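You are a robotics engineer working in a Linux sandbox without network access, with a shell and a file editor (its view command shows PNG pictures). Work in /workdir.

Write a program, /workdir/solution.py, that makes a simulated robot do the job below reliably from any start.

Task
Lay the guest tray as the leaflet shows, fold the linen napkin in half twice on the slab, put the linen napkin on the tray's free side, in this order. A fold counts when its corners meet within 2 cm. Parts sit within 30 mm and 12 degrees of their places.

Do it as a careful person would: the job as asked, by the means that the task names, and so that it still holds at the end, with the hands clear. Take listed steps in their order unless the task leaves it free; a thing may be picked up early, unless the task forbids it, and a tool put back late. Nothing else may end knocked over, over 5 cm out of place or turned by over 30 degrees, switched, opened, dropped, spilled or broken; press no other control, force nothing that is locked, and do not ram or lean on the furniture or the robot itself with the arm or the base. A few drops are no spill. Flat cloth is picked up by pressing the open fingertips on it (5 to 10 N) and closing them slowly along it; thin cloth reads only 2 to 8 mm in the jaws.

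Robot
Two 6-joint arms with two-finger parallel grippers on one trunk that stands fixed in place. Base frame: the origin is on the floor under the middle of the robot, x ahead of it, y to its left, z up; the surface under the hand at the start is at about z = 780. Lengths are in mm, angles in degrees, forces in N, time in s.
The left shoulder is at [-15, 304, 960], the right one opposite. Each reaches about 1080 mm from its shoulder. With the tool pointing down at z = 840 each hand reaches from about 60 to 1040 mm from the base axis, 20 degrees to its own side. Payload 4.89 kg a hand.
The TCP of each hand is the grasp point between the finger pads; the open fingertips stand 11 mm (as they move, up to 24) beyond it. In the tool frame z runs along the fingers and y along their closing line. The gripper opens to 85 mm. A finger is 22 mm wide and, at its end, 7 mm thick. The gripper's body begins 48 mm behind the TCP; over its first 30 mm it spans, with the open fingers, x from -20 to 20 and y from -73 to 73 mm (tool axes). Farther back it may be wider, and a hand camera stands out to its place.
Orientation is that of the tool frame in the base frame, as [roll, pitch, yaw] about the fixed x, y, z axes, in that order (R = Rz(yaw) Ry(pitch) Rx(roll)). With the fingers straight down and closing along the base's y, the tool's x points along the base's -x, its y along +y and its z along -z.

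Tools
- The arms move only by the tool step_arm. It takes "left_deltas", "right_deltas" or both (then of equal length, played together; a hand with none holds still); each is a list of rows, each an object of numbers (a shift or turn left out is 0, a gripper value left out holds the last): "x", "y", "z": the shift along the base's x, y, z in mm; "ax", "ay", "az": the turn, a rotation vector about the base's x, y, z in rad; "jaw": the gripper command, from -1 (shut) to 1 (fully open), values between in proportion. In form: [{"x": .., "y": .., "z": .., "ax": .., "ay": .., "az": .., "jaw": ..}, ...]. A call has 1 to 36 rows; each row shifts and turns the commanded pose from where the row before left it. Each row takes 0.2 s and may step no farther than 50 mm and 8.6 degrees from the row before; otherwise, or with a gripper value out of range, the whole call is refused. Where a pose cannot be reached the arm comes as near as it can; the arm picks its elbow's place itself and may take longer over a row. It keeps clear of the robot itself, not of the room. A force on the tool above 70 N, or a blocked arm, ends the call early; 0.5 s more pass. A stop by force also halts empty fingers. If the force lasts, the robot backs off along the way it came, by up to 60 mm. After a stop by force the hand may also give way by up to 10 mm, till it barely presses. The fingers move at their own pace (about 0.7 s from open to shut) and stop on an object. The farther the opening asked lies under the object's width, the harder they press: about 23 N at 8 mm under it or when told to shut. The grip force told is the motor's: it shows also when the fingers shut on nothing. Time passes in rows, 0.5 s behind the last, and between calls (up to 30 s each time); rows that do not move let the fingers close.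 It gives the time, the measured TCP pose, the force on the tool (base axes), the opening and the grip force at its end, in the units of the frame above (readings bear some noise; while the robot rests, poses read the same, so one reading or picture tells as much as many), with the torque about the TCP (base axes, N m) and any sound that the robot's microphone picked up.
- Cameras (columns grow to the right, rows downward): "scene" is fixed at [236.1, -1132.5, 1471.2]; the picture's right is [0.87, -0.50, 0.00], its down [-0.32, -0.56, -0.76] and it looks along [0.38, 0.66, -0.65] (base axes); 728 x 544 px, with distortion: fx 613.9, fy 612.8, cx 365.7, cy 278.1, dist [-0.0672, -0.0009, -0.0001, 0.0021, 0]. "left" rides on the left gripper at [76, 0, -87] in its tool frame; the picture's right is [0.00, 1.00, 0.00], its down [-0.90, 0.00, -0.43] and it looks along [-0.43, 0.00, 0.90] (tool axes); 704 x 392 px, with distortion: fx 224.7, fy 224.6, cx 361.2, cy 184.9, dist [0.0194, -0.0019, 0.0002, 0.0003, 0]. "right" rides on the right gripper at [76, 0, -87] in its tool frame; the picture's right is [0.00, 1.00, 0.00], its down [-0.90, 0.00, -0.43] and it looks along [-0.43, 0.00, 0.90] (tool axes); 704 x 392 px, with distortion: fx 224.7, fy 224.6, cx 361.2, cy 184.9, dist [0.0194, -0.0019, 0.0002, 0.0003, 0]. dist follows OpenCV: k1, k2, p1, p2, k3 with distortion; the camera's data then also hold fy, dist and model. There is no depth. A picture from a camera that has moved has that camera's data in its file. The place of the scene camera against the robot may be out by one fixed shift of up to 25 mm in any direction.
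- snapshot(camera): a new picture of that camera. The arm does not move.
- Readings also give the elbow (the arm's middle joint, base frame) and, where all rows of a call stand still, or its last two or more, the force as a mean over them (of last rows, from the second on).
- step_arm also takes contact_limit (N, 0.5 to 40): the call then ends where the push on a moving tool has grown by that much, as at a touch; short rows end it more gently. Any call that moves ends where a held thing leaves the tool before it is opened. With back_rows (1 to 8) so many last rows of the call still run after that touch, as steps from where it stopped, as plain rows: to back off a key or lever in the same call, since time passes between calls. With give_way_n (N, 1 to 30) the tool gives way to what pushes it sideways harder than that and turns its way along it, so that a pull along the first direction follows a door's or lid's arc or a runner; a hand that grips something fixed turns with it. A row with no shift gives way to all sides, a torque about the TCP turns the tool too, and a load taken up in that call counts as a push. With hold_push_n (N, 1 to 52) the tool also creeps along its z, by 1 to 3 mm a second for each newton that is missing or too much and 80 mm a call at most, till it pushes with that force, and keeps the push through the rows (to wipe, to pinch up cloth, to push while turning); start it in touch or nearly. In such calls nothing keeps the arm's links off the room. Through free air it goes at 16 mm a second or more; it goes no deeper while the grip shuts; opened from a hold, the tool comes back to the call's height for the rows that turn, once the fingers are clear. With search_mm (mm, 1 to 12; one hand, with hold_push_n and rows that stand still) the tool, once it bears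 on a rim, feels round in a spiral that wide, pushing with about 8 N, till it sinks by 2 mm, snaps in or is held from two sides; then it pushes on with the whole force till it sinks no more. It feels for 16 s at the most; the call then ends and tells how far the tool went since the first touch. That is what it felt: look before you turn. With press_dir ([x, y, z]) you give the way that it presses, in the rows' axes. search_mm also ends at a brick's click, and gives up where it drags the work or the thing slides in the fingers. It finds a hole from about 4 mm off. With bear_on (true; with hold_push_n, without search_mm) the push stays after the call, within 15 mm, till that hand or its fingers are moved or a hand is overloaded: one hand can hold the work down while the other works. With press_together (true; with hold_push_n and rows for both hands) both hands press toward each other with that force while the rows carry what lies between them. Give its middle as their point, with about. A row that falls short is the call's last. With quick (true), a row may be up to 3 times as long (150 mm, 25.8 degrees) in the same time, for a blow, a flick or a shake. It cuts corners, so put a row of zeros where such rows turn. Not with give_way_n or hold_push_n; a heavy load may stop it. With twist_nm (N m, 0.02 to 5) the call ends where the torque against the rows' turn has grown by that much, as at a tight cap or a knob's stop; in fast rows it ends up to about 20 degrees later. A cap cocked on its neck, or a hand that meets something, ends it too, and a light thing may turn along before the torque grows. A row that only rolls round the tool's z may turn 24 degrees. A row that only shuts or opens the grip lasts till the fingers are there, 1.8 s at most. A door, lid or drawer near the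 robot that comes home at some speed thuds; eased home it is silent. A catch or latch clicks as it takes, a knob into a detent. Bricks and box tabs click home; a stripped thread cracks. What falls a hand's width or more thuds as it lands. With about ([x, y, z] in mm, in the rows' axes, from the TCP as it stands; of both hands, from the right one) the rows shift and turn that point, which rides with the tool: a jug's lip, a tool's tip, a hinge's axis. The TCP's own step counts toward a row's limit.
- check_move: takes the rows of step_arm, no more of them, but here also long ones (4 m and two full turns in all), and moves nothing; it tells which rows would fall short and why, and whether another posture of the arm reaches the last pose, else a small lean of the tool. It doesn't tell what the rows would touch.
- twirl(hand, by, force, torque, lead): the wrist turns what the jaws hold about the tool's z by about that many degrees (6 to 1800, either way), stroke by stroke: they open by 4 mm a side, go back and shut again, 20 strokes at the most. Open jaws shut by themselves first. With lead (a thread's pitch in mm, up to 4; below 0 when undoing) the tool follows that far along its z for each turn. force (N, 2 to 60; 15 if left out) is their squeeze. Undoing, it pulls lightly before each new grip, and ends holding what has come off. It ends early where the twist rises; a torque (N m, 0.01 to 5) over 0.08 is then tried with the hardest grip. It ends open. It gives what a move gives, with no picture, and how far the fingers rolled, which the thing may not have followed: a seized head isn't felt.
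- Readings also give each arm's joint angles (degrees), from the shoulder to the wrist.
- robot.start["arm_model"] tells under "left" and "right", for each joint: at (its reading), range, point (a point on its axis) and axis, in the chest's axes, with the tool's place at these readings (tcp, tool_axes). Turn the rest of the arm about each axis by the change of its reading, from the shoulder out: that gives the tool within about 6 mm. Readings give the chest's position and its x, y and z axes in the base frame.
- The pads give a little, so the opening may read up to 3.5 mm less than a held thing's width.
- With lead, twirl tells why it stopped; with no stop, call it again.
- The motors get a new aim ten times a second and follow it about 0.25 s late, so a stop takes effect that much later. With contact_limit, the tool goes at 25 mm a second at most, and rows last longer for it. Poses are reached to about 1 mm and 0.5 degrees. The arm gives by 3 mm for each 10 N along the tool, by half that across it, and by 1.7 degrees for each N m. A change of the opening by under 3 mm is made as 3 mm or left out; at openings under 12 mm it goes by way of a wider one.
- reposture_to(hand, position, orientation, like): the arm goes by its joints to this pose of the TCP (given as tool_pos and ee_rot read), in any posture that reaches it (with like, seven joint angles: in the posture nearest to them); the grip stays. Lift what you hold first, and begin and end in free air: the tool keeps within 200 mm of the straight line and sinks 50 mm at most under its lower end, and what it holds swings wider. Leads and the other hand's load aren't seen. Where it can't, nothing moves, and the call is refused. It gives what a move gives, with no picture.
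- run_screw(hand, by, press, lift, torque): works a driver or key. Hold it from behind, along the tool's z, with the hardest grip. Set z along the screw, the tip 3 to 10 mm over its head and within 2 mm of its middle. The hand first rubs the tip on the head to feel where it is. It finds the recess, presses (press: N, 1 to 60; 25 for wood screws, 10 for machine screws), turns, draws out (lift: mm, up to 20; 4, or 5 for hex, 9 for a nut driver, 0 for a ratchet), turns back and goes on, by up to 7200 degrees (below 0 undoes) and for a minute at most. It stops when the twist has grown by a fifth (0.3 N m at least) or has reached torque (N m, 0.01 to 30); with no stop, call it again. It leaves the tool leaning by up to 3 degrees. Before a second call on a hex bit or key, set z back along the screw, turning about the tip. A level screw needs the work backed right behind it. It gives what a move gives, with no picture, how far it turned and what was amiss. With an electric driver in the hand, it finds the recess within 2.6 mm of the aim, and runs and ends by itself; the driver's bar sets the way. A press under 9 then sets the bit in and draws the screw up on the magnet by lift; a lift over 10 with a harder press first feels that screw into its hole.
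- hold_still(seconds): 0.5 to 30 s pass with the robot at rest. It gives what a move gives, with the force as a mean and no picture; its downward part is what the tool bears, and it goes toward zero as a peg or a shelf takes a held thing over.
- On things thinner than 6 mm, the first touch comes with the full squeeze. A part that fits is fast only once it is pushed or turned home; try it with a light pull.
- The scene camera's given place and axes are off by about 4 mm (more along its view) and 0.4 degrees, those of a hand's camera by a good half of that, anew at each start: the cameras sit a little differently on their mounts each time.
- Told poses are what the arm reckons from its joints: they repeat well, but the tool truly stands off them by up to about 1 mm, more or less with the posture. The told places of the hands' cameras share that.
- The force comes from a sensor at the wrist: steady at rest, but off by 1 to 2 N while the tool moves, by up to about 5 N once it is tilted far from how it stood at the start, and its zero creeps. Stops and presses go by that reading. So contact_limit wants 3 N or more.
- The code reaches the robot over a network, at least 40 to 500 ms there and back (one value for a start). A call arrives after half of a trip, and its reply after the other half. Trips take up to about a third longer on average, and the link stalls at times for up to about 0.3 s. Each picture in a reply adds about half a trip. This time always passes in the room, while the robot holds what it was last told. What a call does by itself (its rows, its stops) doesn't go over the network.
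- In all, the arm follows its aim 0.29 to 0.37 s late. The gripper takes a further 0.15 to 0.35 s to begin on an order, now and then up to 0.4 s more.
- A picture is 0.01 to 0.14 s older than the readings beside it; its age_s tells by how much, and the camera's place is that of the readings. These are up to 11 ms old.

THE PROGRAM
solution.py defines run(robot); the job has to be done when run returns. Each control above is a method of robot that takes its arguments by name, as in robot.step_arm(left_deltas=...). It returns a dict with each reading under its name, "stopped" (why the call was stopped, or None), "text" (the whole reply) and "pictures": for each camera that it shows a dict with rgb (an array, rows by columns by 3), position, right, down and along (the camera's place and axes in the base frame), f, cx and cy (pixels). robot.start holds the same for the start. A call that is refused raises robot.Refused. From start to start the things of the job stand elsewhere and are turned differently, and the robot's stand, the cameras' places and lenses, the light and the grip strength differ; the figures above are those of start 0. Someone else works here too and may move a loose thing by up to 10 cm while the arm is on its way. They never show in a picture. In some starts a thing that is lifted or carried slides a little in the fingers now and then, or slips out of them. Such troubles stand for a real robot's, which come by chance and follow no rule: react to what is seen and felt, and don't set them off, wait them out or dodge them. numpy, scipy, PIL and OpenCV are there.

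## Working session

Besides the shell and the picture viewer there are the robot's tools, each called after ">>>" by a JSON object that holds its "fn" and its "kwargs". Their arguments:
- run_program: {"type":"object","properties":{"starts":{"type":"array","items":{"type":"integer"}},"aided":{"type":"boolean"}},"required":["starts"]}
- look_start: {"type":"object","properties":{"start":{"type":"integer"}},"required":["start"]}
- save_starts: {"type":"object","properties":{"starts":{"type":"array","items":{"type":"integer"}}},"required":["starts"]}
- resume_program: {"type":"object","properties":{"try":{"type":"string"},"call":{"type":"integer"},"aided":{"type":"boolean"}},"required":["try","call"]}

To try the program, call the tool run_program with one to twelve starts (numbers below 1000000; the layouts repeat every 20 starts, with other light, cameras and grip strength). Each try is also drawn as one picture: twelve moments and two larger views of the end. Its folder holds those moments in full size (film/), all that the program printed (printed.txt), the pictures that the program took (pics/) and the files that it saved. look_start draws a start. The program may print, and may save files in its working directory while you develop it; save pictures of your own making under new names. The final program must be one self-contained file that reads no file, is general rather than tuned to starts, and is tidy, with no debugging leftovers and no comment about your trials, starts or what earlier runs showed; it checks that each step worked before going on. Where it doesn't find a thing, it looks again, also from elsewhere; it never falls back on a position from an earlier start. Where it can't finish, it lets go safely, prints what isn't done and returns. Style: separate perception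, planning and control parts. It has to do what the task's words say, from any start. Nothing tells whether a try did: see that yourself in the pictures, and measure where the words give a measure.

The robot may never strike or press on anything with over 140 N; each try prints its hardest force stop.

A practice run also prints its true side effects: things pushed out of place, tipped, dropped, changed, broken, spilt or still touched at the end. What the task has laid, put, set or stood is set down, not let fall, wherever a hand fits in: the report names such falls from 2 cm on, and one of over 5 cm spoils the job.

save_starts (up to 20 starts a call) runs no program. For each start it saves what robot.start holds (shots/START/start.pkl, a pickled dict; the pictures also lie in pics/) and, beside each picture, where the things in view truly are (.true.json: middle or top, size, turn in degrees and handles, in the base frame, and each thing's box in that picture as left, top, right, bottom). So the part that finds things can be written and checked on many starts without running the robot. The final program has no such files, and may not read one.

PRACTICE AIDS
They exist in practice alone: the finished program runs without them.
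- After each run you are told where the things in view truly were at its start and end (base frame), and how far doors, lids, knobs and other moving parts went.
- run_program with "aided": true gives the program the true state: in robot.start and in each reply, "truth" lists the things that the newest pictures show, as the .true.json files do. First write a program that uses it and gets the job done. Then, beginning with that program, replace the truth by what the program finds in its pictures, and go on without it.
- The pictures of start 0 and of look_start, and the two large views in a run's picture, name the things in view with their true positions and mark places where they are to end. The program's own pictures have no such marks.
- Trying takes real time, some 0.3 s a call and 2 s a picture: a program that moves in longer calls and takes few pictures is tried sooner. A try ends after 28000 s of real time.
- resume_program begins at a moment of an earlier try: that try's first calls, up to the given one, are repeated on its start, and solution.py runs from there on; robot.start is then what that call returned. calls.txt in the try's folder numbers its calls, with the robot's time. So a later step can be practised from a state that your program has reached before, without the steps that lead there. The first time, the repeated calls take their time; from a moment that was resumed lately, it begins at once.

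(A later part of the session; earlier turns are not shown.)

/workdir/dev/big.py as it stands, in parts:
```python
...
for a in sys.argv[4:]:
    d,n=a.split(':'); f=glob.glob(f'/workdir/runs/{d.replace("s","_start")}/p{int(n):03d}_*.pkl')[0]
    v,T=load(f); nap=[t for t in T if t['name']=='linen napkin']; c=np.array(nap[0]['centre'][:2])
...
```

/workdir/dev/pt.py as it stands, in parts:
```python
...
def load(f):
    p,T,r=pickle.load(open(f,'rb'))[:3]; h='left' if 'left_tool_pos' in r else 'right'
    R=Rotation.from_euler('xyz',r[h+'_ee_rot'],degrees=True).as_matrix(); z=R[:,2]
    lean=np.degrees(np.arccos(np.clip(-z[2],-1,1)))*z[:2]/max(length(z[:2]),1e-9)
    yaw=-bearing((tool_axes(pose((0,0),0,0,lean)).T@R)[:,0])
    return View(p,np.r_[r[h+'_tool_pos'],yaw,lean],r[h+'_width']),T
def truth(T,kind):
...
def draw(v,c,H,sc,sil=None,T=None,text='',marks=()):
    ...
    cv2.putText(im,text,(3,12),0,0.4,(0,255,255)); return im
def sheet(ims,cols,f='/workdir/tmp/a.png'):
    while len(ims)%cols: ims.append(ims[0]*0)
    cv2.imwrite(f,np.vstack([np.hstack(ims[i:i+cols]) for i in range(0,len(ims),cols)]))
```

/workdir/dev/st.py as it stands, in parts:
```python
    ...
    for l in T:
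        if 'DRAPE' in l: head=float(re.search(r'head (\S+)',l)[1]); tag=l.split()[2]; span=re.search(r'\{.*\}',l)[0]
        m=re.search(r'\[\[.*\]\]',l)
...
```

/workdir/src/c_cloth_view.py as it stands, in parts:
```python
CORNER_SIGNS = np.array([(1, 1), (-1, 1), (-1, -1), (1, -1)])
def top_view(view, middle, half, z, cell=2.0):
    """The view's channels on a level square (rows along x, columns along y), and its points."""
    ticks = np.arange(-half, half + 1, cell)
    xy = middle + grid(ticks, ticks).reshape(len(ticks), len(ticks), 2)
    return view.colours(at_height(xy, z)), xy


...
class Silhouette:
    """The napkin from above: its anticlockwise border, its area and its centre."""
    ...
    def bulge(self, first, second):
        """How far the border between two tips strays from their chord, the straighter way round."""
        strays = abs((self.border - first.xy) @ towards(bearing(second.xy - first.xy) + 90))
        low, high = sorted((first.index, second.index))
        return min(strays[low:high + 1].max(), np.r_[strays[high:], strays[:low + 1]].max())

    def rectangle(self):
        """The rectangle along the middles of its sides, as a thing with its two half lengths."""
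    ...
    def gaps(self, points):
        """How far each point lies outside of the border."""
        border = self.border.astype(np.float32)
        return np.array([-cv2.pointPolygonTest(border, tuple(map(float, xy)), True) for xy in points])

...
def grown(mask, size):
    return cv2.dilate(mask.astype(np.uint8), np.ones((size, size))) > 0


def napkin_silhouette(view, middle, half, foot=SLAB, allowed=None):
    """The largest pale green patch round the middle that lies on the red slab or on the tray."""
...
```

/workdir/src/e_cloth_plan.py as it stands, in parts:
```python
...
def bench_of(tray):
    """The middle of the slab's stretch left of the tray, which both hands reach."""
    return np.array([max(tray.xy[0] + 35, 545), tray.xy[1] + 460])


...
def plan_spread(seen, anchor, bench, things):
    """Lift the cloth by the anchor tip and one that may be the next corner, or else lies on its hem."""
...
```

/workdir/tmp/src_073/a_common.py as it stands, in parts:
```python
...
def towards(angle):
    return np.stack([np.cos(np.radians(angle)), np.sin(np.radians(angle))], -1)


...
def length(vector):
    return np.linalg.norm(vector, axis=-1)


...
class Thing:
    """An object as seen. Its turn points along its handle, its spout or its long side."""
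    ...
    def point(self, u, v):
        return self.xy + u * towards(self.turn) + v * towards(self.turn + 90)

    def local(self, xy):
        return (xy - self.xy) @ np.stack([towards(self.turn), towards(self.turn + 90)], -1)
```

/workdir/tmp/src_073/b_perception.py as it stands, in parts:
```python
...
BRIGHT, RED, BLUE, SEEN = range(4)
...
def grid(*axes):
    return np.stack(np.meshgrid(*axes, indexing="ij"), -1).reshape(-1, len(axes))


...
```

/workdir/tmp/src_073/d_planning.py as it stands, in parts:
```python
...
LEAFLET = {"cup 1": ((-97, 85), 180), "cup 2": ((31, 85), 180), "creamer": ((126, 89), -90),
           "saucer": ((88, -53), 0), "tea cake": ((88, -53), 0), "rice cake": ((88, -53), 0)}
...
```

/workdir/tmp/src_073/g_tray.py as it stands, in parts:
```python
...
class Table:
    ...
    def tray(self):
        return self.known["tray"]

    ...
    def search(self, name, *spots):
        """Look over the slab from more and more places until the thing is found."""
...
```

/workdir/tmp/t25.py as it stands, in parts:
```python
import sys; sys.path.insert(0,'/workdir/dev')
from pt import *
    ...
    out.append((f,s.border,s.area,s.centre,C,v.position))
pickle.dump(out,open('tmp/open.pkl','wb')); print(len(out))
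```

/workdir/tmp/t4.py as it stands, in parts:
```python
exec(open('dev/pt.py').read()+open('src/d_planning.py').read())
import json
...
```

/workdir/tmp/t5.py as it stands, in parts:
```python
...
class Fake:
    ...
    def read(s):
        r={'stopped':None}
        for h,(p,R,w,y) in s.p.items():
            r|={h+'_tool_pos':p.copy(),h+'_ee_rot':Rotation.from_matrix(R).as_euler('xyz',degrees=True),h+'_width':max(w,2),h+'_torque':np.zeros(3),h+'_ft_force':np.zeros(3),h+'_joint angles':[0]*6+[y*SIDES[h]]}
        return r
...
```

```bash
cd /workdir && cat > tmp/t26.py <<'E'
import sys; sys.path.insert(0,'/workdir/dev')
from pt import *
rows=[]
for f,border,area,centre,C,pos in pickle.load(open('tmp/open.pkl','rb')):
    s=Silhouette(border,area,centre,True); box,half=s.rectangle()
    K=np.array([box.point(*(half*g)) for g in CORNER_SIGNS]); gaps=s.gaps(K)
    Cp=pos[:2]+(C[:,:2]-pos[:2])*((pos[2]-782)/(pos[2]-C[:,2:]))
    for k,g,sg in zip(K,gaps,CORNER_SIGNS):
        i=length(C[:,:2]-k).argmin(); depth=-s.gaps([Cp[i]])[0]; disp=length(C[i,:2]-k)
        L=(half-box.local(border)*sg)          # distances inside the two sides
        d=L.sum(1)/2**.5; near=length(L)<70; d0=d[near].min() if near.any() else 99
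        t=(L[:,0]-L[:,1])/2**.5
        w=[np.ptp(t[near&(d<d0+e)]) if near.any() else 0 for e in (2,4,7,11)]
        rows.append((f[5:8]+'s'+f.split('start')[1].split('/')[0]+':'+f.split('/p')[1][:3],g,d0,depth,disp,C[i,2]-780,*w))
pickle.dump(rows,open('tmp/rows.pkl','wb'))
A=np.array([r[1:] for r in rows])
import matplotlib; matplotlib.use('Agg'); import matplotlib.pyplot as P
f,ax=P.subplots(2,2,figsize=(16,13))
for a,(x,y,n) in zip(ax.ravel(),((A[:,0],A[:,3],'gap vs disp'),(A[:,0],A[:,6],'gap vs w4'),(A[:,0],A[:,7],'gap vs w7'),(A[:,0],A[:,8],'gap vs w11'))):
    c=a.scatter(x,y,c=A[:,3],cmap='jet',vmin=0,vmax=28,s=np.where(A[:,4]>8,60,18)); a.set_title(n); a.set_xlim(-4,22); a.set_ylim(0,60); a.grid()
P.colorbar(c); P.tight_layout(); P.savefig('tmp/a.png',dpi=80)
E
python tmp/t26.py 2>&1 | tail -3
```

```text
    import matplotlib; matplotlib.use('Agg'); import matplotlib.pyplot as P
    ^^^^^^^^^^^^^^^^^
ModuleNotFoundError: No module named 'matplotlib'
```

View /workdir/tmp/a.png

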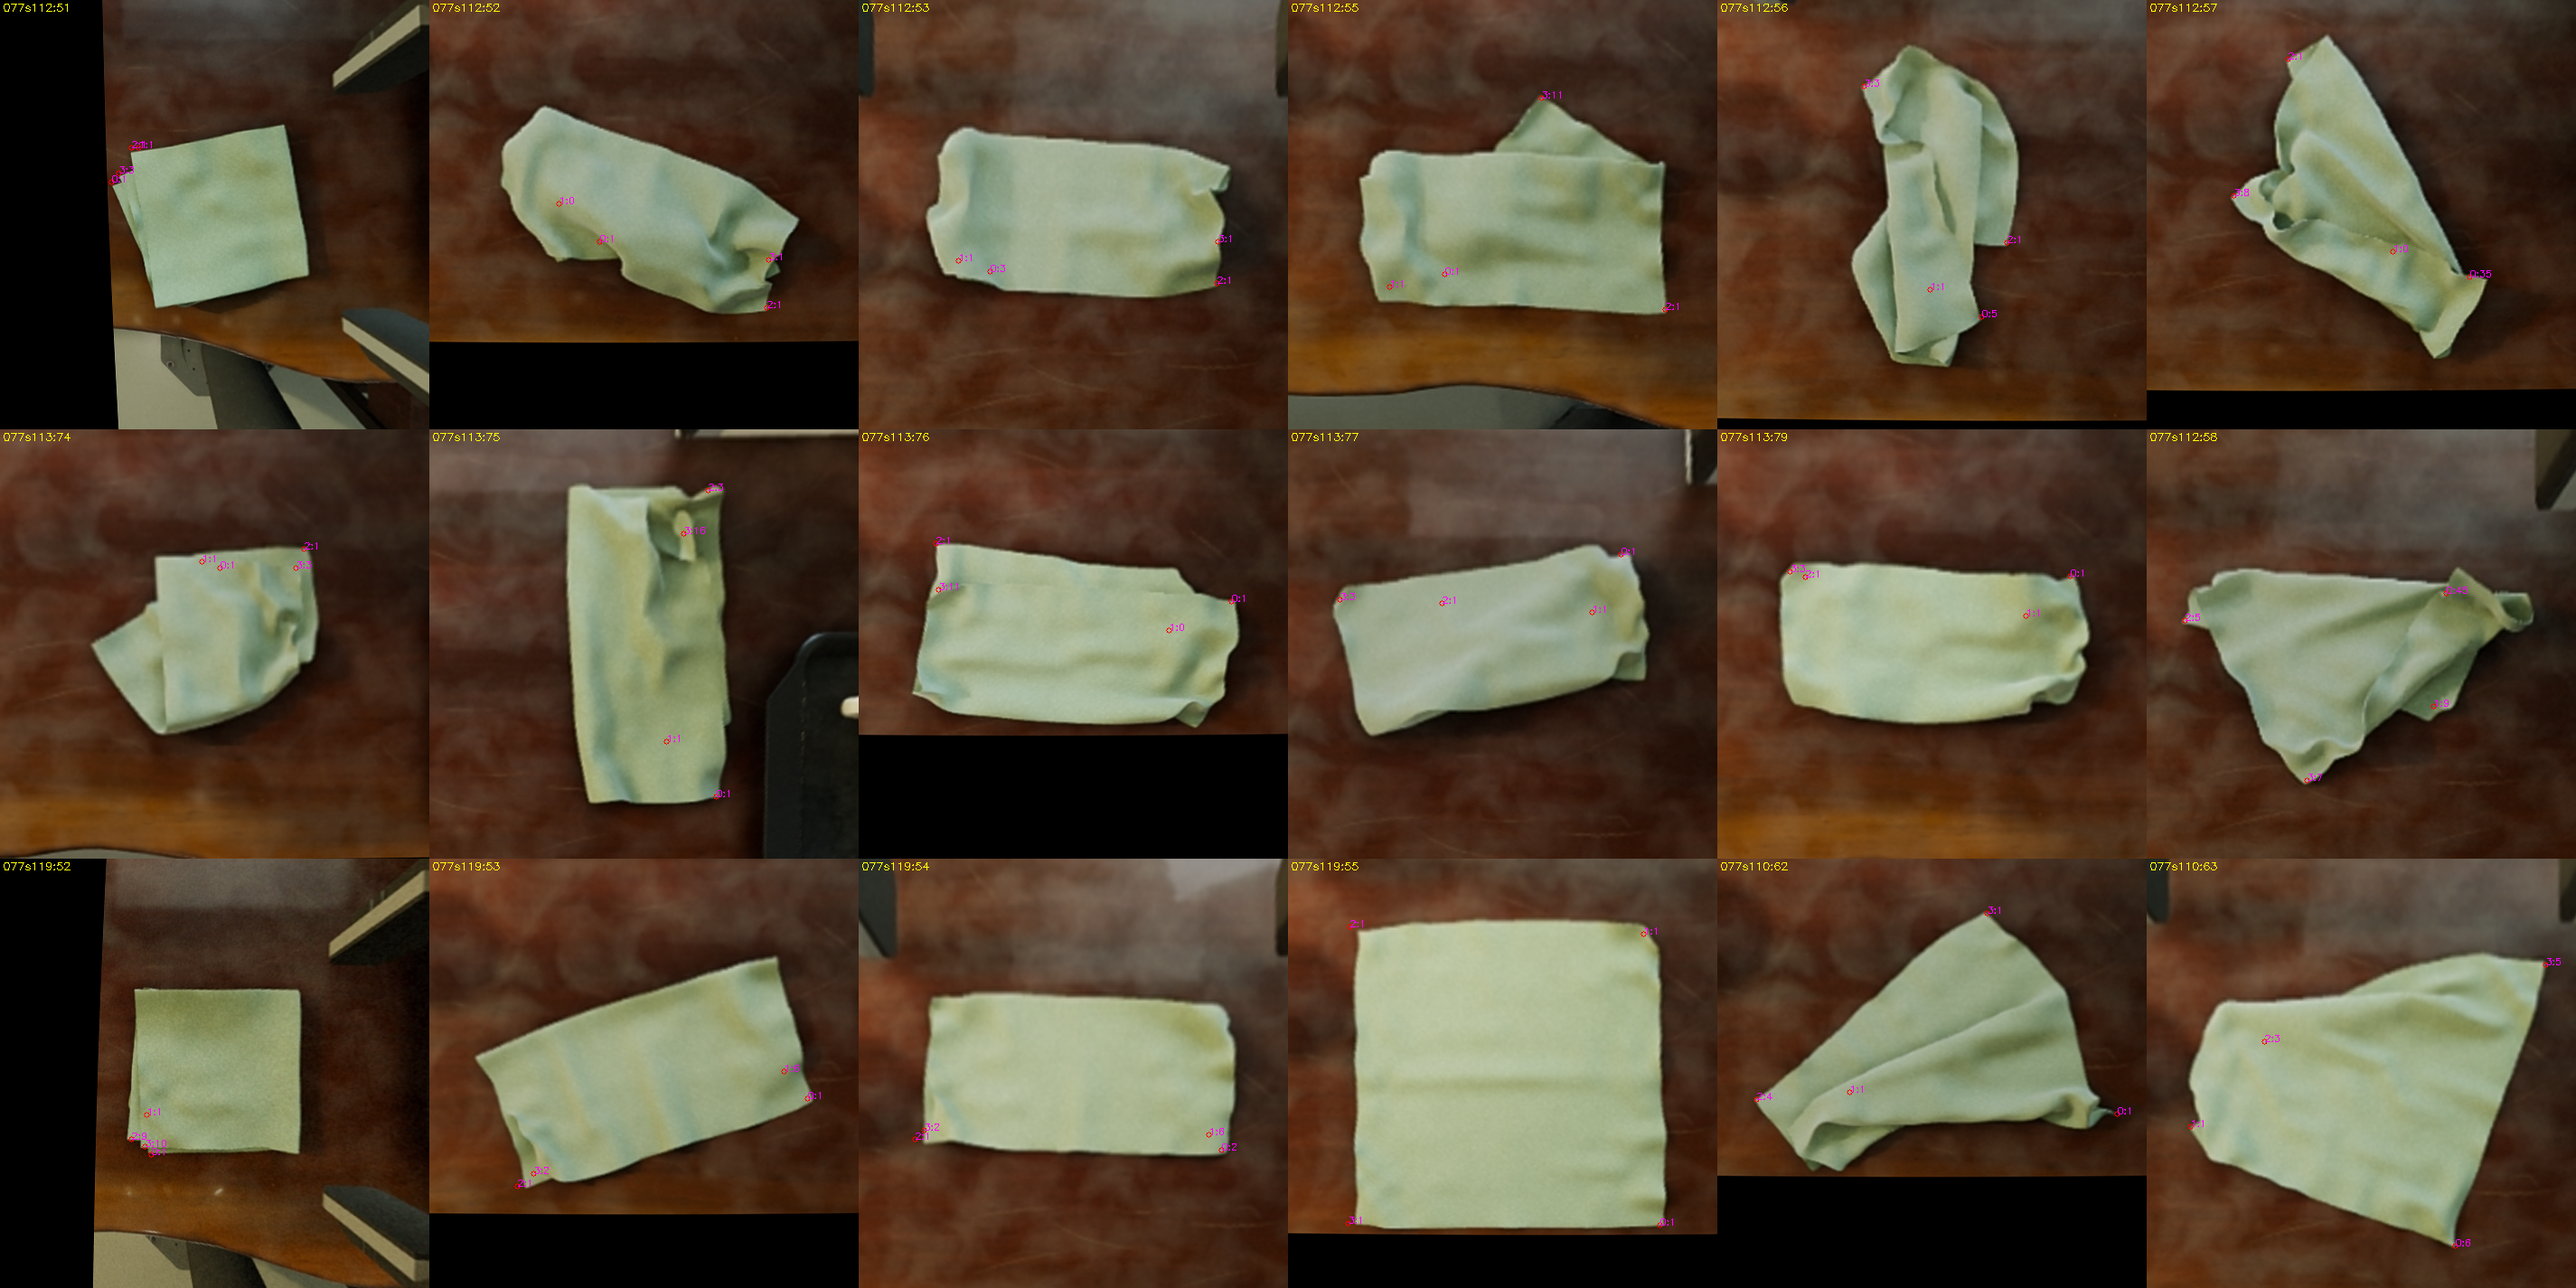

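```bash
cd /workdir; python3 - <<'E'
import pickle,numpy as np
R=pickle.load(open('tmp/rows.pkl','rb')); A=np.array([r[1:] for r in R])
print('n',len(R))
for lo,hi in ((-9,3),(3,5),(5,6),(6,7),(7,8),(8,9),(9,10),(10,12),(12,15)):
    m=(A[:,0]>=lo)&(A[:,0]<hi); t=m&(A[:,2]>5)
    print(lo,hi,'n',m.sum(),'tucked',t.sum(),'disp ok',np.percentile(A[m&~t,3],[50,95]).round() if (m&~t).any() else '', 'w4 ok',np.percentile(A[m&~t,6],[5,50,95]).round() if (m&~t).any() else '')
print('tucked with gap<12: name gap depth disp z w2 w4 w7 w11')
for r in R:
    if r[3]>5 and r[1]<12: print(r[0],*[round(v) for v in (r[1],*r[3:])],end=' | ')
print('\nnot tucked, gap 7..12')
for r in R:
    if r[3]<=5 and 7<r[1]<12: print(r[0],*[round(v) for v in (r[1],*r[3:])],end=' | ')
E
```

```text
n 736
-9 3 n 345 tucked 0 disp ok [4. 9.] w4 ok [ 8. 11. 14.]
3 5 n 155 tucked 0 disp ok [ 5. 10.] w4 ok [ 8. 11. 15.]
5 6 n 67 tucked 0 disp ok [ 6. 10.] w4 ok [ 8. 11. 17.]
6 7 n 46 tucked 0 disp ok [6. 8.] w4 ok [ 8. 11. 16.]
7 8 n 26 tucked 0 disp ok [ 7. 12.] w4 ok [ 9. 11. 13.]
8 9 n 22 tucked 0 disp ok [ 7. 14.] w4 ok [ 8. 11. 25.]
9 10 n 12 tucked 3 disp ok [ 9. 16.] w4 ok [10. 15. 25.]
10 12 n 12 tucked 2 disp ok [ 9. 21.] w4 ok [ 8. 13. 30.]
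12 15 n 20 tucked 2 disp ok [13. 19.] w4 ok [ 8. 13. 21.]
tucked with gap<12: name gap depth disp z w2 w4 w7 w11
072s93:019 12 8 20 1 29 32 36 45 | 072s93:021 10 7 18 1 26 29 35 43 | 072s93:023 10 8 18 1 28 31 36 44 | 072s93:025 10 7 16 1 26 31 37 44 | 072s93:027 10 7 17 1 28 31 35 42 | 
not tucked, gap 7..12
072s85:016 8 -3 14 1 11 17 26 34 | 072s88:028 9 -1 9 1 4 12 18 26 | 072s89:018 11 -4 9 3 5 9 16 24 | 072s89:019 9 -5 5 4 5 9 15 23 | 072s89:024 9 -4 6 4 5 11 15 22 | 072s89:026 8 -1 9 4 5 7 15 22 | 072s92:019 8 -5 7 1 10 11 17 24 | 072s92:020 8 -1 12 1 6 11 18 25 | 072s93:018 11 -2 9 1 7 22 29 46 | 072s93:018 8 -4 17 1 6 11 18 29 | 072s94:015 8 -1 9 2 7 11 16 25 | 072s94:020 8 -4 6 2 5 11 15 22 | 072s94:021 9 -5 10 2 5 10 18 24 | 072s95:016 8 -1 7 3 6 11 17 25 | 074s100:017 7 -3 8 2 6 11 18 25 | 074s100:018 7 -4 9 2 6 12 17 23 | 074s100:019 7 -2 9 2 4 11 16 23 | 074s100:019 7 -4 5 5 6 10 15 23 | 074s101:022 11 -1 14 19 7 11 17 24 | 074s101:022 7 -5 9 11 7 12 17 30 | 074s101:023 7 -6 2 1 10 13 19 29 | 074s102:015 7 -2 5 2 4 8 15 23 | 074s102:015 7 -3 6 2 4 11 17 25 | 074s102:016 8 -6 2 2 6 11 17 25 | 074s102:016 8 -1 8 2 4 11 19 27 | 074s102:017 8 -4 5 2 6 11 17 25 | 074s103:018 7 -1 6 1 7 12 21 33 | 074s105:016 7 -5 7 4 7 8 15 21 | 074s105:016 9 -1 9 1 7 12 18 25 | 074s105:017 11 -5 10 4 19 37 45 51 | 074s105:019 7 -5 8 5 7 9 15 23 | 074s105:023 7 -5 9 5 8 9 16 24 | 074s106:020 7 -5 3 1 7 11 18 24 | 074s106:020 10 0 25 28 6 13 23 42 | 074s106:022 8 -6 5 1 4 8 17 24 | 074s98:016 7 -2 5 1 4 11 17 22 | 077s108:041 9 -4 5 1 10 18 24 35 | 077s108:042 8 -2 6 1 19 22 29 37 | 077s108:043 8 1 10 1 19 25 30 37 | 077s108:044 9 -2 7 1 17 22 31 40 | 077s108:046 9 -1 7 1 18 25 30 37 | 077s108:047 8 -1 8 1 19 25 29 37 | 077s108:068 10 -4 6 1 12 15 23 33 | 077s109:047 9 -2 7 1 7 12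 17 26 | 077s109:048 7 -4 4 1 5 10 16 21 | 077s109:049 8 -3 4 1 7 9 15 21 | 077s110:065 11 -7 6 9 4 7 11 15 | 077s110:065 11 -3 9 4 10 13 21 29 | 077s110:065 8 -4 11 15 7 11 16 23 | 077s110:068 8 -4 8 1 5 10 15 22 | 077s111:045 9 -1 9 5 6 11 19 27 | 077s111:047 9 -2 7 5 6 11 19 27 | 077s112:037 10 -2 17 2 7 11 15 21 | 077s113:041 9 2 14 4 7 11 14 22 | 077s113:048 10 -2 7 1 7 15 21 31 | 077s113:054 9 -2 7 15 10 15 25 37 | 077s116:037 11 -4 8 1 10 16 23 34 | 077s117:043 9 -1 8 1 5 9 15 24 | 077s118:049 7 -2 8 3 6 13 19 27 | 077s118:054 8 1 9 17 6 15 25 37 | 077s119:039 8 -8 2 3 4 11 15 25 | 077s119:055 10 -11 5 1 6 11 19 30 | 077s119:056 9 4 14 1 11 21 30 40 | 077s119:057 10 4 14 1 13 17 30 42 | 077s119:058 9 4 14 1 8 25 32 38 | 077s119:059 10 4 16 1 11 19 32 39 | 077s119:060 10 -2 9 1 13 23 32 40 | 
```

```bash
cd /workdir && python3 - <<'E'
import pickle,numpy as np,glob,re
np.set_printoptions(precision=0,suppress=True,linewidth=200)
R=pickle.load(open('tmp/rows.pkl','rb'))
print('w7>24, gap<7:',[(r[0],round(r[1]),round(r[4]),round(r[5]),round(r[8])) for r in R if r[8]>24 and r[1]<=7])
tw=lambda a:np.array([np.cos(np.radians(a)),np.sin(np.radians(a))])
for d in sorted(glob.glob('runs/0[67][2479]_start*')):
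    try: log=open(d+'/log.txt').read().split('\n')
    except Exception: continue
    cs=lambda l:np.array(eval(re.findall(r'\[\[.*?\]\]',l)[-1]),float)
    for i,l in enumerate(log):
        if 'DRAPE fold_once' not in l: continue
        try:
            C0=cs([x for x in log[:i] if ' seen ' in x][-1]); tail=float(re.search(r'tail (\S+)',l).group(1))
            j=[k for k in range(i,len(log)) if 'DONE fold_once' in log[k]][0]; C1=cs(log[j])
        except Exception: continue
        top=(C0[:,:2]-C0[:,:2].mean(0))@tw(tail)>0; left=C1[:,1]>C1[:,1].mean()
        f2=[x for x in log[j:] if 'DONE' in x][1:2]; C2=cs(f2[0]) if f2 and 'fold_again' in f2[0] else None
        for k in range(4):
            if C0[k,2]>=787:
                o=np.argsort(np.linalg.norm(C1-C1[k],axis=1))[1]
                print(d[5:8],d.split('start')[1],'z',C0[k,2]-780,'top' if top[k] else 'BOT','left' if left[k] else 'RIGHT','f1: d',np.linalg.norm(C1[k]-C1[o]).round(),'z',C1[k,2]-780,'f2:',None if C2 is None else (np.linalg.norm(C2[k]-np.delete(C2,k,0).mean(0)).round(),C2[k,2]-780))
E
for s in 108 109 110 111 112 113 115 116 117 118 119; do grep -B2 -E "curls" runs/077_start$s/log.txt | python3 -c "
import sys,re,numpy as np
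L=sys.stdin.read().split('\n')
for i,l in enumerate(L):
    if 'curls' in l and 'over' in L[i-1]:
        a,b=[np.array(re.search(r'over \S+ \[(.*?)\]',x).group(1).split(),float) for x in L[i-2:i]]; al=float(re.search(r'over (\S+)',L[i-1]).group(1))
        S=np.array([(1,1),(-1,1),(-1,-1),(1,-1)]); h=(a-b)*S[:,0]/0.99
        C=np.array(eval(re.findall(r'\[\[.*?\]\]',l)[-1]),float); t=np.radians(al); loc=(C[:,:2]-C[:,:2].mean(0))@np.array([[np.cos(t),-np.sin(t)],[np.sin(t),np.cos(t)]])
        if np.ptp(loc,axis=0).min()>200: print($s,'open',[(int(C[(loc@s).argmax(),2]-780),round(x)) for s,x in zip(S,h)])
        else: print($s,'   strip',h.round(),C[:,2]-780)
"; done
```

```text
w7>24, gap<7: [('072s85:022', 4, 10, 1, 25), ('072s85:024', 6, 4, 1, 26), ('072s86:023', 4, 5, 1, 26), ('072s86:024', 4, 5, 1, 27), ('072s86:025', 4, 4, 1, 26), ('074s105:019', 4, 5, 8, 26), ('074s105:021', 4, 6, 8, 30), ('074s105:023', 5, 6, 8, 26), ('074s106:022', 6, 14, 22, 27), ('077s108:040', 6, 2, 1, 28), ('077s108:041', 7, 4, 1, 30), ('077s112:039', 6, 8, 1, 27), ('077s113:048', 5, 8, 1, 25), ('077s113:054', 5, 5, 1, 25), ('077s113:054', 5, 8, 1, 28), ('077s113:057', 6, 7, 1, 25)]
072 88 z 8.0 BOT RIGHT f1: d 8.0 z 1.0 f2: (np.float64(5.0), np.float64(3.0))
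074 101 z 10.0 BOT RIGHT f1: d 18.0 z 2.0 f2: (np.float64(24.0), np.float64(1.0))
074 101 z 12.0 top RIGHT f1: d 18.0 z 19.0 f2: (np.float64(64.0), np.float64(1.0))
074 105 z 8.0 BOT left f1: d 14.0 z 1.0 f2: (np.float64(6.0), np.float64(5.0))
074 106 z 22.0 BOT RIGHT f1: d 23.0 z 1.0 f2: (np.float64(132.0), np.float64(1.0))
077 110 z 11.0 BOT left f1: d 12.0 z 1.0 f2: None
077 111 z 14.0 top RIGHT f1: d 15.0 z 16.0 f2: (np.float64(13.0), np.float64(1.0))
077 113 z 15.0 BOT left f1: d 7.0 z 1.0 f2: (np.float64(5.0), np.float64(1.0))
108 open [(1, 1), (1, 2), (1, 5), (1, -3)]
108    strip [0. 5. 1. 3.] [1. 2. 7. 7.]
109 open [(1, 0), (6, 2), (1, -1), (1, -3)]
109    strip [ 4. -0. -1.  0.] [1. 4. 4. 1.]
110 open [(3, 2), (1, 1), (2, 3), (5, 3)]
110    strip [4. 2. 7. 9.] [ 1. 10.  2.  1.]
110 open [(6, 2), (1, -3), (4, -2), (11, 4)]
111 open [(4, 0), (14, 6), (2, 1), (1, -1)]
111    strip [-3.  3.  4. -2.] [ 3. 16.  7.  1.]
112 open [(1, 3), (4, 1), (2, 0), (1, -1)]
112    strip [ 3.  5.  0. -1.] [1. 3. 1. 1.]
113 open [(15, 6), (1, 4), (1, 8), (6, 4)]
113    strip [ 6. -0.  3.  4.] [3. 3. 1. 8.]
115 open [(1, 1), (6, 3), (1, -1), (2, 0)]
115    strip [ 4. -2. -3.  1.] [1. 1. 1. 3.]
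116 open [(3, 4), (4, 5), (1, -2), (1, 1)]
116    strip [ 2.  0. -0.  1.] [1. 4. 1. 1.]
117 open [(1, 0), (4, -25), (4, 2), (1, 3)]
117    strip [2. 0. 1. 6.] [10.  1.  1.  1.]
118 open [(1, 0), (18, 8), (1, -1), (4, -3)]
118 open [(1, 0), (17, 8), (1, -2), (5, -2)]
118 open [(1, 1), (17, 10), (1, -2), (4, -1)]
119 open [(3, 0), (1, -3), (1, 0), (1, 0)]
119    strip [-2. -1.  5.  5.] [4. 3. 2. 4.]
119 open [(1, -3), (1, 1), (1, 3), (1, -3)]
119    strip [-2. -1.  2.  6.] [1. 5. 1. 2.]
```

```bash
cd /workdir && cat > tmp/t27.py <<'E'
import sys; sys.path.insert(0,'/workdir/dev')
from pt import *
for f in sorted(glob.glob('runs/07[47]_start*/p*_right_serve.pkl')):
    view,T=load(f); n=[t for t in T or [] if t['name']=='linen napkin']; tr=truth(T,'tray')
    if not n or not tr: continue
    if abs(view.position[2]-780)>300: continue
    c=np.array(n[0]['centre'][:2]); tray=tr[0]
    if abs(tray.local(c)[0])>330: continue
    colours,xy=top_view(view,c,300,785,1.5); seen=colours[...,SEEN]>0.99; allowed=seen&(xy[...,0]>tray.xy[0]-260)
    red,blue=cv2.GaussianBlur(colours[...,RED],(0,0),1.2),colours[...,BLUE]
    green=allowed&(red<0.04)&(colours[...,BRIGHT]>4.3)&(red+blue<-0.2)&(blue<-0.08)
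    _,labels,stats,_=cv2.connectedComponentsWithStats(cv2.erode(green.astype(np.uint8),np.ones((5,5))))
    o=[]
    for i in np.argsort(-stats[:,4]):
        if i and stats[i,4]>300:
            core=labels==i; ring=grown(core,41)&~grown(core,21); lv=np.median(colours[core,BRIGHT])
            o.append(f"{'N' if length(xy[core].mean(0)-c)<60 else 'x'} a{stats[i,4]} red{(red[ring]>0.2).mean():.2f} dark{((red[ring]>0.2)|(seen[ring]&(colours[ring,BRIGHT]<lv-1.0))).mean():.2f} lv{lv:.1f} r{np.median(red[core]):.2f} b{np.median(blue[core]):.2f}")
    print(f[5:24],o)
E
python tmp/t27.py; sed -n 1,60p src/b_perception.py
```

```text
074_start101/p034_r ['N a2590 red0.01 dark0.47 lv5.1 r-0.15 b-0.20', 'x a1273 red0.40 dark0.52 lv4.9 r0.03 b-0.28', 'N a1029 red0.08 dark0.46 lv4.7 r-0.21 b-0.36', 'x a663 red0.00 dark0.21 lv4.6 r0.03 b-0.37']
074_start102/p028_r ['N a7349 red0.00 dark0.87 lv5.0 r-0.14 b-0.33', 'x a1779 red0.35 dark0.84 lv5.0 r0.03 b-0.32', 'x a580 red0.46 dark0.91 lv4.9 r0.03 b-0.30']
074_start103/p032_r ['N a7234 red0.00 dark0.79 lv4.8 r-0.15 b-0.34', 'x a947 red0.51 dark0.81 lv4.8 r0.03 b-0.27', 'x a553 red0.38 dark0.45 lv4.7 r0.02 b-0.30']
074_start104/p028_r ['N a7341 red0.04 dark0.71 lv5.0 r-0.11 b-0.36']
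074_start104/p031_r ['N a7799 red0.00 dark0.81 lv5.1 r-0.10 b-0.39']
074_start105/p033_r ['N a7282 red0.00 dark0.94 lv4.8 r-0.12 b-0.41', 'x a434 red0.44 dark0.46 lv4.6 r0.02 b-0.30']
074_start96/p027_ri ['N a8183 red0.00 dark0.83 lv4.9 r-0.15 b-0.35', 'x a1825 red0.51 dark0.67 lv4.8 r0.02 b-0.27', 'x a402 red0.37 dark0.42 lv4.7 r0.03 b-0.35']
074_start97/p029_ri ['N a8322 red0.00 dark0.76 lv5.1 r-0.12 b-0.32', 'x a1925 red0.46 dark0.64 lv5.0 r0.03 b-0.25', 'x a471 red0.38 dark0.49 lv5.0 r0.03 b-0.31', 'x a468 red0.00 dark0.16 lv4.6 r0.02 b-0.36']
074_start98/p026_ri ['N a7433 red0.00 dark0.80 lv4.7 r-0.17 b-0.39', 'x a992 red0.28 dark0.29 lv4.6 r0.03 b-0.34']
077_start108/p062_r ['N a3956 red0.42 dark0.67 lv5.0 r-0.12 b-0.34', 'x a1243 red0.53 dark0.68 lv4.6 r-0.02 b-0.22']
077_start109/p063_r ['N a7764 red0.00 dark0.91 lv5.0 r-0.06 b-0.43']
077_start111/p072_r ['N a7405 red0.00 dark0.91 lv4.8 r-0.10 b-0.34']
077_start113/p069_r ['N a7376 red0.00 dark0.74 lv4.9 r-0.12 b-0.36', 'x a650 red0.00 dark0.42 lv4.5 r0.01 b-0.37']
077_start113/p071_r ['N a6962 red0.00 dark0.70 lv4.9 r-0.11 b-0.35', 'x a527 red0.38 dark0.49 lv4.8 r0.03 b-0.35', 'x a464 red0.00 dark0.37 lv4.5 r0.01 b-0.37']
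077_start115/p061_r ['N a7732 red0.00 dark0.85 lv5.0 r-0.08 b-0.38']
077_start116/p055_r ['N a7743 red0.00 dark0.89 lv5.1 r-0.10 b-0.40', 'x a410 red0.57 dark0.57 lv4.7 r0.03 b-0.30']
077_start117/p064_r ['N a7293 red0.04 dark0.87 lv4.9 r-0.14 b-0.25', 'x a2070 red0.14 dark0.61 lv4.6 r-0.00 b-0.27']
077_start117/p066_r ['N a7482 red0.00 dark0.82 lv5.0 r-0.14 b-0.28', 'x a2256 red0.19 dark0.68 lv4.7 r-0.00 b-0.27']
077_start119/p072_r ['N a7865 red0.00 dark0.84 lv5.0 r-0.10 b-0.44']
# ---------------------------------------------------------------- perception

BRIGHT, RED, BLUE, SEEN = range(4)


class View:
    """A hand camera's picture as log brightness, redness and blueness, without the gripper."""

    def __init__(self, picture, hand_pose, opening, offset=(0, 0, 0)):
        self.picture = picture
        self.position = np.float32(picture["position"] - tool_axes(hand_pose) @ offset)
        self.axes = np.array([picture["right"], picture["down"], picture["along"]], np.float32).T
        r, g, b = cv2.split(np.log(cv2.GaussianBlur(picture["rgb"].astype(np.float32), (0, 0), 0.8) + 5))
        seen = np.ones_like(g)
        tip, half = finger_reach(opening), opening / 2
        finger = [(12, half - 1, tip + 2), (12, half + 10, tip + 2), (12, half - 1, tip - 40),
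                  (21, half + 32, tip - 42), (21, 74, -70), (21, half, -60)]
        parts = [[(sx * x, sy * y, z) for x, y, z in finger for sx in (-1, 1)] for sy in (-1, 1)]
        for part in parts + [list(product((-24, 24), (-40, 40), (-46, -70)))]:
            corners = self.pixels(hand_pose[:3] + np.array(part) @ tool_axes(hand_pose).T)
            cv2.fillConvexPoly(seen, cv2.convexHull(corners.astype(np.int32)), 0)
        self.channels = cv2.merge([g, r - g, b - g, cv2.erode(seen, np.ones((7, 7)))])

    def pixels(self, points):
        p = self.picture
        x, y, depth = np.moveaxis((points.astype(np.float32) - self.position) @ self.axes, -1, 0)
        x, y = (np.where(depth > 1, np.clip(a / np.maximum(depth, 1), -2.5, 2.5), 2.5) for a in (x, y))
        k1, k2, p1, p2, k3 = map(float, p["dist"])
        r2 = x * x + y * y
        scale = 1 + r2 * (k1 + r2 * (k2 + r2 * k3))
        column = p["f"] * (x * scale + 2 * p1 * x * y + p2 * (r2 + 2 * x * x)) + p["cx"]
        row = p["fy"] * (y * scale + p1 * (r2 + 2 * y * y) + 2 * p2 * x * y) + p["cy"]
        return np.stack([column, row], -1).astype(np.float32)

    def colours(self, points):
        """The channels where a (rows, columns, 3) array of points shows."""
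        return cv2.remap(self.channels, self.pixels(points), None, cv2.INTER_LINEAR)


def ramp(value, low, high):
    return np.clip((value - low) / (high - low), 0, 1)


def is_white(c):
    return ramp(c[..., BRIGHT], 3.8, 4.4) * ramp(c[..., RED], 0.3, 0.15) * ramp(c[..., RED], -0.14, -0.06)


def is_grey(c):
    return ramp(c[..., RED], 0.4, 0.15)


def is_red(c):
    return ramp(c[..., RED], 0.3, 0.55) * ramp(c[..., BRIGHT] + c[..., RED], 4.2, 4.7)


def is_yellow(c):
    return ramp(c[..., BLUE], -0.45, -0.75) * ramp(c[..., RED], 0.45, 0.3) * ramp(c[..., BRIGHT], 4.0, 4.5)


@dataclass
```

```bash
cd /workdir && cat > tmp/t28.py <<'E'
import sys; sys.path.insert(0,'/workdir/dev')
from pt import *
res=[]
for d in sorted(glob.glob('runs/0[4-7][2-9]_start*')):
    fs=sorted(glob.glob(d+'/p*_spread.pkl'))[:2]+sorted(glob.glob(d+'/p*_search.pkl'))[2:3]+sorted(glob.glob(d+'/p*_right_serve.pkl'))[-1:]
    for f in fs:
        try: view,T=load(f)
        except Exception: continue
        n=[t for t in T or [] if t['name']=='linen napkin']
        if not n: continue
        c=np.array(n[0]['centre'][:2]); col,xy=top_view(view,c,30,784,2)
        if col[...,SEEN].min()<0.99: continue
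        res.append((np.median(col[...,RED]),np.median(col[...,BRIGHT]),np.median(col[...,BLUE]),f[5:]))
res.sort(); A=np.array([r[:3] for r in res]); print(len(A),np.percentile(A,[0,1,50,95,99,100],axis=0).round(2).tolist()); print([(round(float(r[0]),2),r[3]) for r in res[-6:]])
E
python tmp/t28.py
```

```text
305 [[-0.25, 4.57, -0.53], [-0.23, 4.63, -0.51], [-0.09, 5.05, -0.28], [-0.03, 5.28, -0.19], [-0.01, 5.33, -0.15], [-0.0, 5.4, -0.14]]
[(-0.02, '046_start63/p014_left_spread.pkl'), (-0.01, '046_start66/p017_left_spread.pkl'), (-0.01, '077_start108/p037_left_spread.pkl'), (-0.01, '072_start85/p040_right_serve.pkl'), (-0.01, '047_start66/p014_left_spread.pkl'), (-0.0, '046_start66/p016_left_spread.pkl')]
```

```bash
cd /workdir && for d in runs/07[247]_start*; do python3 - $d <<'E'
import sys,re
L=open(sys.argv[1]+'/log.txt').read().split('\n'); o=[]; on=False
for i,l in enumerate(L):
    if 'DONE fold_again' in l: on=True; o.append('W'+l.split()[-1])
    if 'DONE serve' in l: on=False; o.append('end W'+l.split()[-1])
    if on and re.search(r'> grip',l): o.append(re.search(r'> (grip\d+) \[\(.*?\), (\(.*?\))\]',l).expand(r'\1\2'))
    if on and 'STOPPED' in l: o.append('SLIP')
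    if 'DRAPE' in l: on=False
if len(o)>1: print(sys.argv[1][5:],' '.join(o))
E
done; cat tmp/t22.py | head -40
```

```text
072_start84 W32.0 grip12(12.7, 3.0) grip8(11.3, 6.9) end W25.0
072_start85 W12.0 grip12(12.1, 8.3) end W12.0
072_start88 W12.0 grip12(11.2, 4.1) grip8(8.3, 8.1) end W14.0
072_start92 W25.0 grip12(11.2, 2.7) grip8(8.4, 4.7) end W13.0
072_start93 W27.0 grip12(11.2, 2.4) grip8(7.6, 1.3) grip5(4.0, 14.8) end W29.0
072_start95 W10.0 grip12(11.6, 1.5) grip8(8.4, 2.8) grip5(6.4, 7.8) end W7.0
074_start101 W66.0 grip12(12.5, 1.4) grip8(9.2, 3.9) grip5(6.0, 6.3) SLIP grip30(30.0, 0.1) end W61.0
074_start102 W9.0 grip12(12.5, 1.6) grip8(7.6, 3.0) grip5(6.1, 14.5) end W23.0
074_start103 W15.0 grip12(11.5, 0.6) grip8(9.2, 4.7) end W16.0
074_start104 W36.0 grip12(12.5, 4.7) end W24.0
074_start105 W12.0 grip12(12.5, 2.8) grip8(8.9, 4.3) grip5(5.9, 5.7) end W21.0
074_start96 W22.0 grip12(13.3, 4.2) grip8(11.7, 14.4) end W33.0
074_start97 W19.0 grip12(12.0, 3.5) grip8(8.8, 1.8) grip5(6.4, 4.2) grip0(4.8, 24.9) end W15.0
074_start98 W8.0 grip12(11.5, 1.3) grip8(8.3, 3.2) grip5(6.1, 13.9) end W6.0
077_start108 W12.0 grip12(12.1, 2.7) grip8(8.8, 5.7) SLIP grip0(0.0, 26.3) grip30(30.1, 0.0) grip12(12.4, 1.4) grip8(8.8, 4.8) SLIP grip0(0.0, 26.7) grip30(30.1, 0.0) end W13.0
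077_start109 W11.0 grip12(12.0, 2.0) grip8(8.4, 2.2) grip4(5.6, 10.1) end W9.0
077_start111 W16.0 grip12(11.5, 3.9) grip8(8.1, 3.9) grip4(5.3, 7.3) end W15.0
077_start113 W16.0 grip12(12.2, 2.9) grip8(9.2, 6.3) end W22.0
077_start115 W7.0 grip12(12.5, 1.8) grip8(8.9, 2.6) grip4(6.7, 6.6) end W7.0
077_start116 W8.0 grip12(11.7, 1.3) grip8(8.8, 5.4) end W11.0
077_start117 W14.0 grip12(12.2, 6.1) end W13.0
077_start119 W35.0 W21.0 grip12(12.2, 3.0) grip8(9.4, 5.2) end W21.0
exec(open('dev/pt.py').read()); exec(''.join(open(f'src/{n}').read() for n in ('d_planning.py','e_cloth_plan.py')))
import time; STROKES+=(((20,18),142),((-10,28),142))
for txy in ((400,-260),(400,-210),(603,-210),(603,-409),(400,-410),(437,-347)):
    tray=Thing('tray',np.array(txy,float),-90); things=[tray,replace(tray,kind='surroundings'),Thing('leaflet',tray.point(-100,278),-90)]+[Thing(n.rstrip(' 12'),tray.point(*uv),-90+t,783+{'tea cake':6,'rice cake':28}.get(n,0)) for n,(uv,t) in LEAFLET.items()]
    sq=Thing('napkin',tray.point(*FREE_SIDE),-90,783); B=bench_of(tray)
    print(txy,[[round(room_at({'right':p},things,83)) for p,_ in plan_smoothing(sq,s,things)] for s in (1,-1)],end=' ')
    for u in ():
        q=Thing('n',tray.point(u,-48),-90); C=corners_of(q,np.array([66,66.])); border=np.vstack([np.linspace(C[i-1],C[i],90)[1:] for i in range(4)])
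        seen=Silhouette(border,132**2,q.xy,True); t=time.time()
        try: d=plan_hang(seen,seen.tips(),B,things); print([(h,tray.local(np.array(g[:2])).round().tolist()) for h,g in d.grips.items()],round(time.time()-t,1),end=' ')
        except Failure: print('FAIL',end=' ')
    print([[round(room_at({h:viewpoint(h,xy,390,.17,y)},things,85)) for xy in (B+a*towards(90+y) for a in (-190,190)) for h in ['left' if xy[1]>-30 else 'right']] for y in (0,22,-40)])
```

```bash
cd /workdir && cat > tmp/t29.py <<'E'
import sys,re; sys.path.insert(0,'/workdir/dev')
from pt import *
exec(open('src/d_planning.py').read()+open('src/e_cloth_plan.py').read())
def state(a):
    d,n=a.split(':'); d=f'runs/{d.replace("s","_start")}'; v,T=load(glob.glob(f'{d}/p{int(n):03d}_*.pkl')[0])
    log=open(d+'/log.txt').read().split('\n'); k=[i for i,l in enumerate(log) if f' seen {n} ' in l][0]
    m=[re.search(r'tray True \[(.*?)\] (\S+)',l) for l in log[:k] if 'tray True' in l][-1]; tray=Thing('tray',np.array(m.group(1).split(),float),float(m.group(2)))
    m=[re.search(r'leaflet \[(.*?)\] (\S+)',l) for l in log[:k] if '] leaflet' in l][-1]
    things=[tray,replace(tray,kind='surroundings'),Thing('leaflet',np.array(m.group(1).split(),float),float(m.group(2)))]+[Thing(n.rstrip(' 12'),tray.point(*uv),tray.turn+t,783) for n,(uv,t) in LEAFLET.items()]
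    h=[float(re.search(r'head (\S+)',l).group(1)) for l in log[:k] if 'DRAPE' in l]
    c=np.array([t for t in T if t['name']=='linen napkin'][0]['centre'][:2])
    return v,T,napkin_silhouette(v,c,300),things,bench_of(tray),(h[-1]+180 if h else 90)
if __name__=='__main__':
  ims=[]
  for a in sys.argv[1:]:
    v,T,s,things,bench,side=state(a)
    tips=sorted(s.tips(),key=lambda t:t.angle/3-t.xy@towards(side)); D=plan_spread(s,tips[0],bench,things)
    print(a,'anchor',tips[0].xy,round(tips[0].angle),[(t.xy.round().tolist(),round(t.angle),round(length(t.xy-tips[0].xy)),round(s.bulge(t,tips[0]))) for t in s.tips(160) if t.index!=tips[0].index],D and {h:np.round(g) for h,g in D.grips.items()})
    ims.append(draw(v,s.centre,200,1.25,s,T,a))
  sheet(ims,4)
E
python tmp/t29.py 077s118:43 077s118:44 077s118:45 077s118:46 077s114:37 077s114:48 077s111:36 077s119:37 2>&1 | tail -12
```

```text
077s118:43 anchor [478.   22.5] 90 [([494.0, -135.0], 88, 158, 10), ([721.0, -80.0], 88, 264, 87), ([568.0, 63.0], 116, 99, 18), ([480.0, 24.0], 90, 2, 0)] {'left': array([ 502.,    5., -126.]), 'right': array([ 512., -111.,  143.])}
077s118:44 anchor [571.5 -90.5] 131 [([501.0, -88.0], 115, 71, 2), ([612.0, -50.0], 140, 57, 2), ([562.0, 163.0], 119, 254, 45), ([561.0, 166.0], 119, 257, 46), ([504.0, 174.0], 136, 272, 70), ([502.0, 174.0], 136, 273, 71), ([501.0, 174.0], 136, 273, 71), ([500.0, 174.0], 136, 274, 72), ([498.0, 174.0], 136, 274, 73), ([462.0, 160.0], 137, 273, 66)] None
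077s118:45 anchor [639.5 173.5] 103 [([458.0, -100.0], 113, 328, 61), ([509.0, -104.0], 137, 307, 72), ([677.0, 85.0], 121, 96, 6), ([570.0, 148.0], 148, 74, 4), ([437.0, -22.0], 122, 281, 29)] None
077s118:46 anchor [ 622.5 -116. ] 124 [([447.0, 112.0], 153, 288, 49), ([447.0, 110.0], 153, 287, 49), ([548.0, -96.0], 133, 77, 3), ([676.0, 7.0], 146, 134, 22), ([651.0, 62.0], 150, 181, 36), ([650.0, 64.0], 150, 182, 37), ([450.0, 180.0], 85, 342, 58)] None
077s114:37 anchor [401.   19.5] 106 [([510.0, -22.0], 147, 117, 15), ([512.0, -22.0], 147, 119, 16), ([700.0, 6.0], 85, 299, 40), ([500.0, 135.0], 115, 152, 34), ([498.0, 135.0], 115, 151, 33), ([436.0, 111.0], 103, 98, 1)] None
077s114:48 anchor [631.5 291. ] 92 [([420.0, 12.0], 92, 350, 79), ([537.0, 36.0], 136, 272, 46), ([633.0, 164.0], 153, 128, 13), ([645.0, 216.0], 159, 76, 4), ([645.0, 218.0], 159, 75, 4), ([645.0, 219.0], 159, 73, 4), ([645.0, 220.0], 159, 72, 4), ([645.0, 224.0], 159, 69, 4), ([494.0, 238.0], 145, 148, 16), ([408.0, 104.0], 135, 292, 52)] None
077s111:36 anchor [598.5  45. ] 128 [([470.0, 62.0], 122, 130, 3), ([636.0, 182.0], 127, 142, 20), ([468.0, 321.0], 146, 305, 92), ([465.0, 322.0], 146, 308, 93), ([402.0, 327.0], 90, 344, 98)] {'left': array([ 587.,   73., -157.]), 'right': array([488.,  85., -38.])}
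077s119:37 anchor [731.5 269.5] 102 [([492.0, 34.0], 66, 336, 47), ([730.0, 206.0], 121, 63, 3), ([472.0, 286.0], 92, 260, 8)] {'left': array([707., 252., -53.]), 'right': array([492., 264.,  41.])}
```

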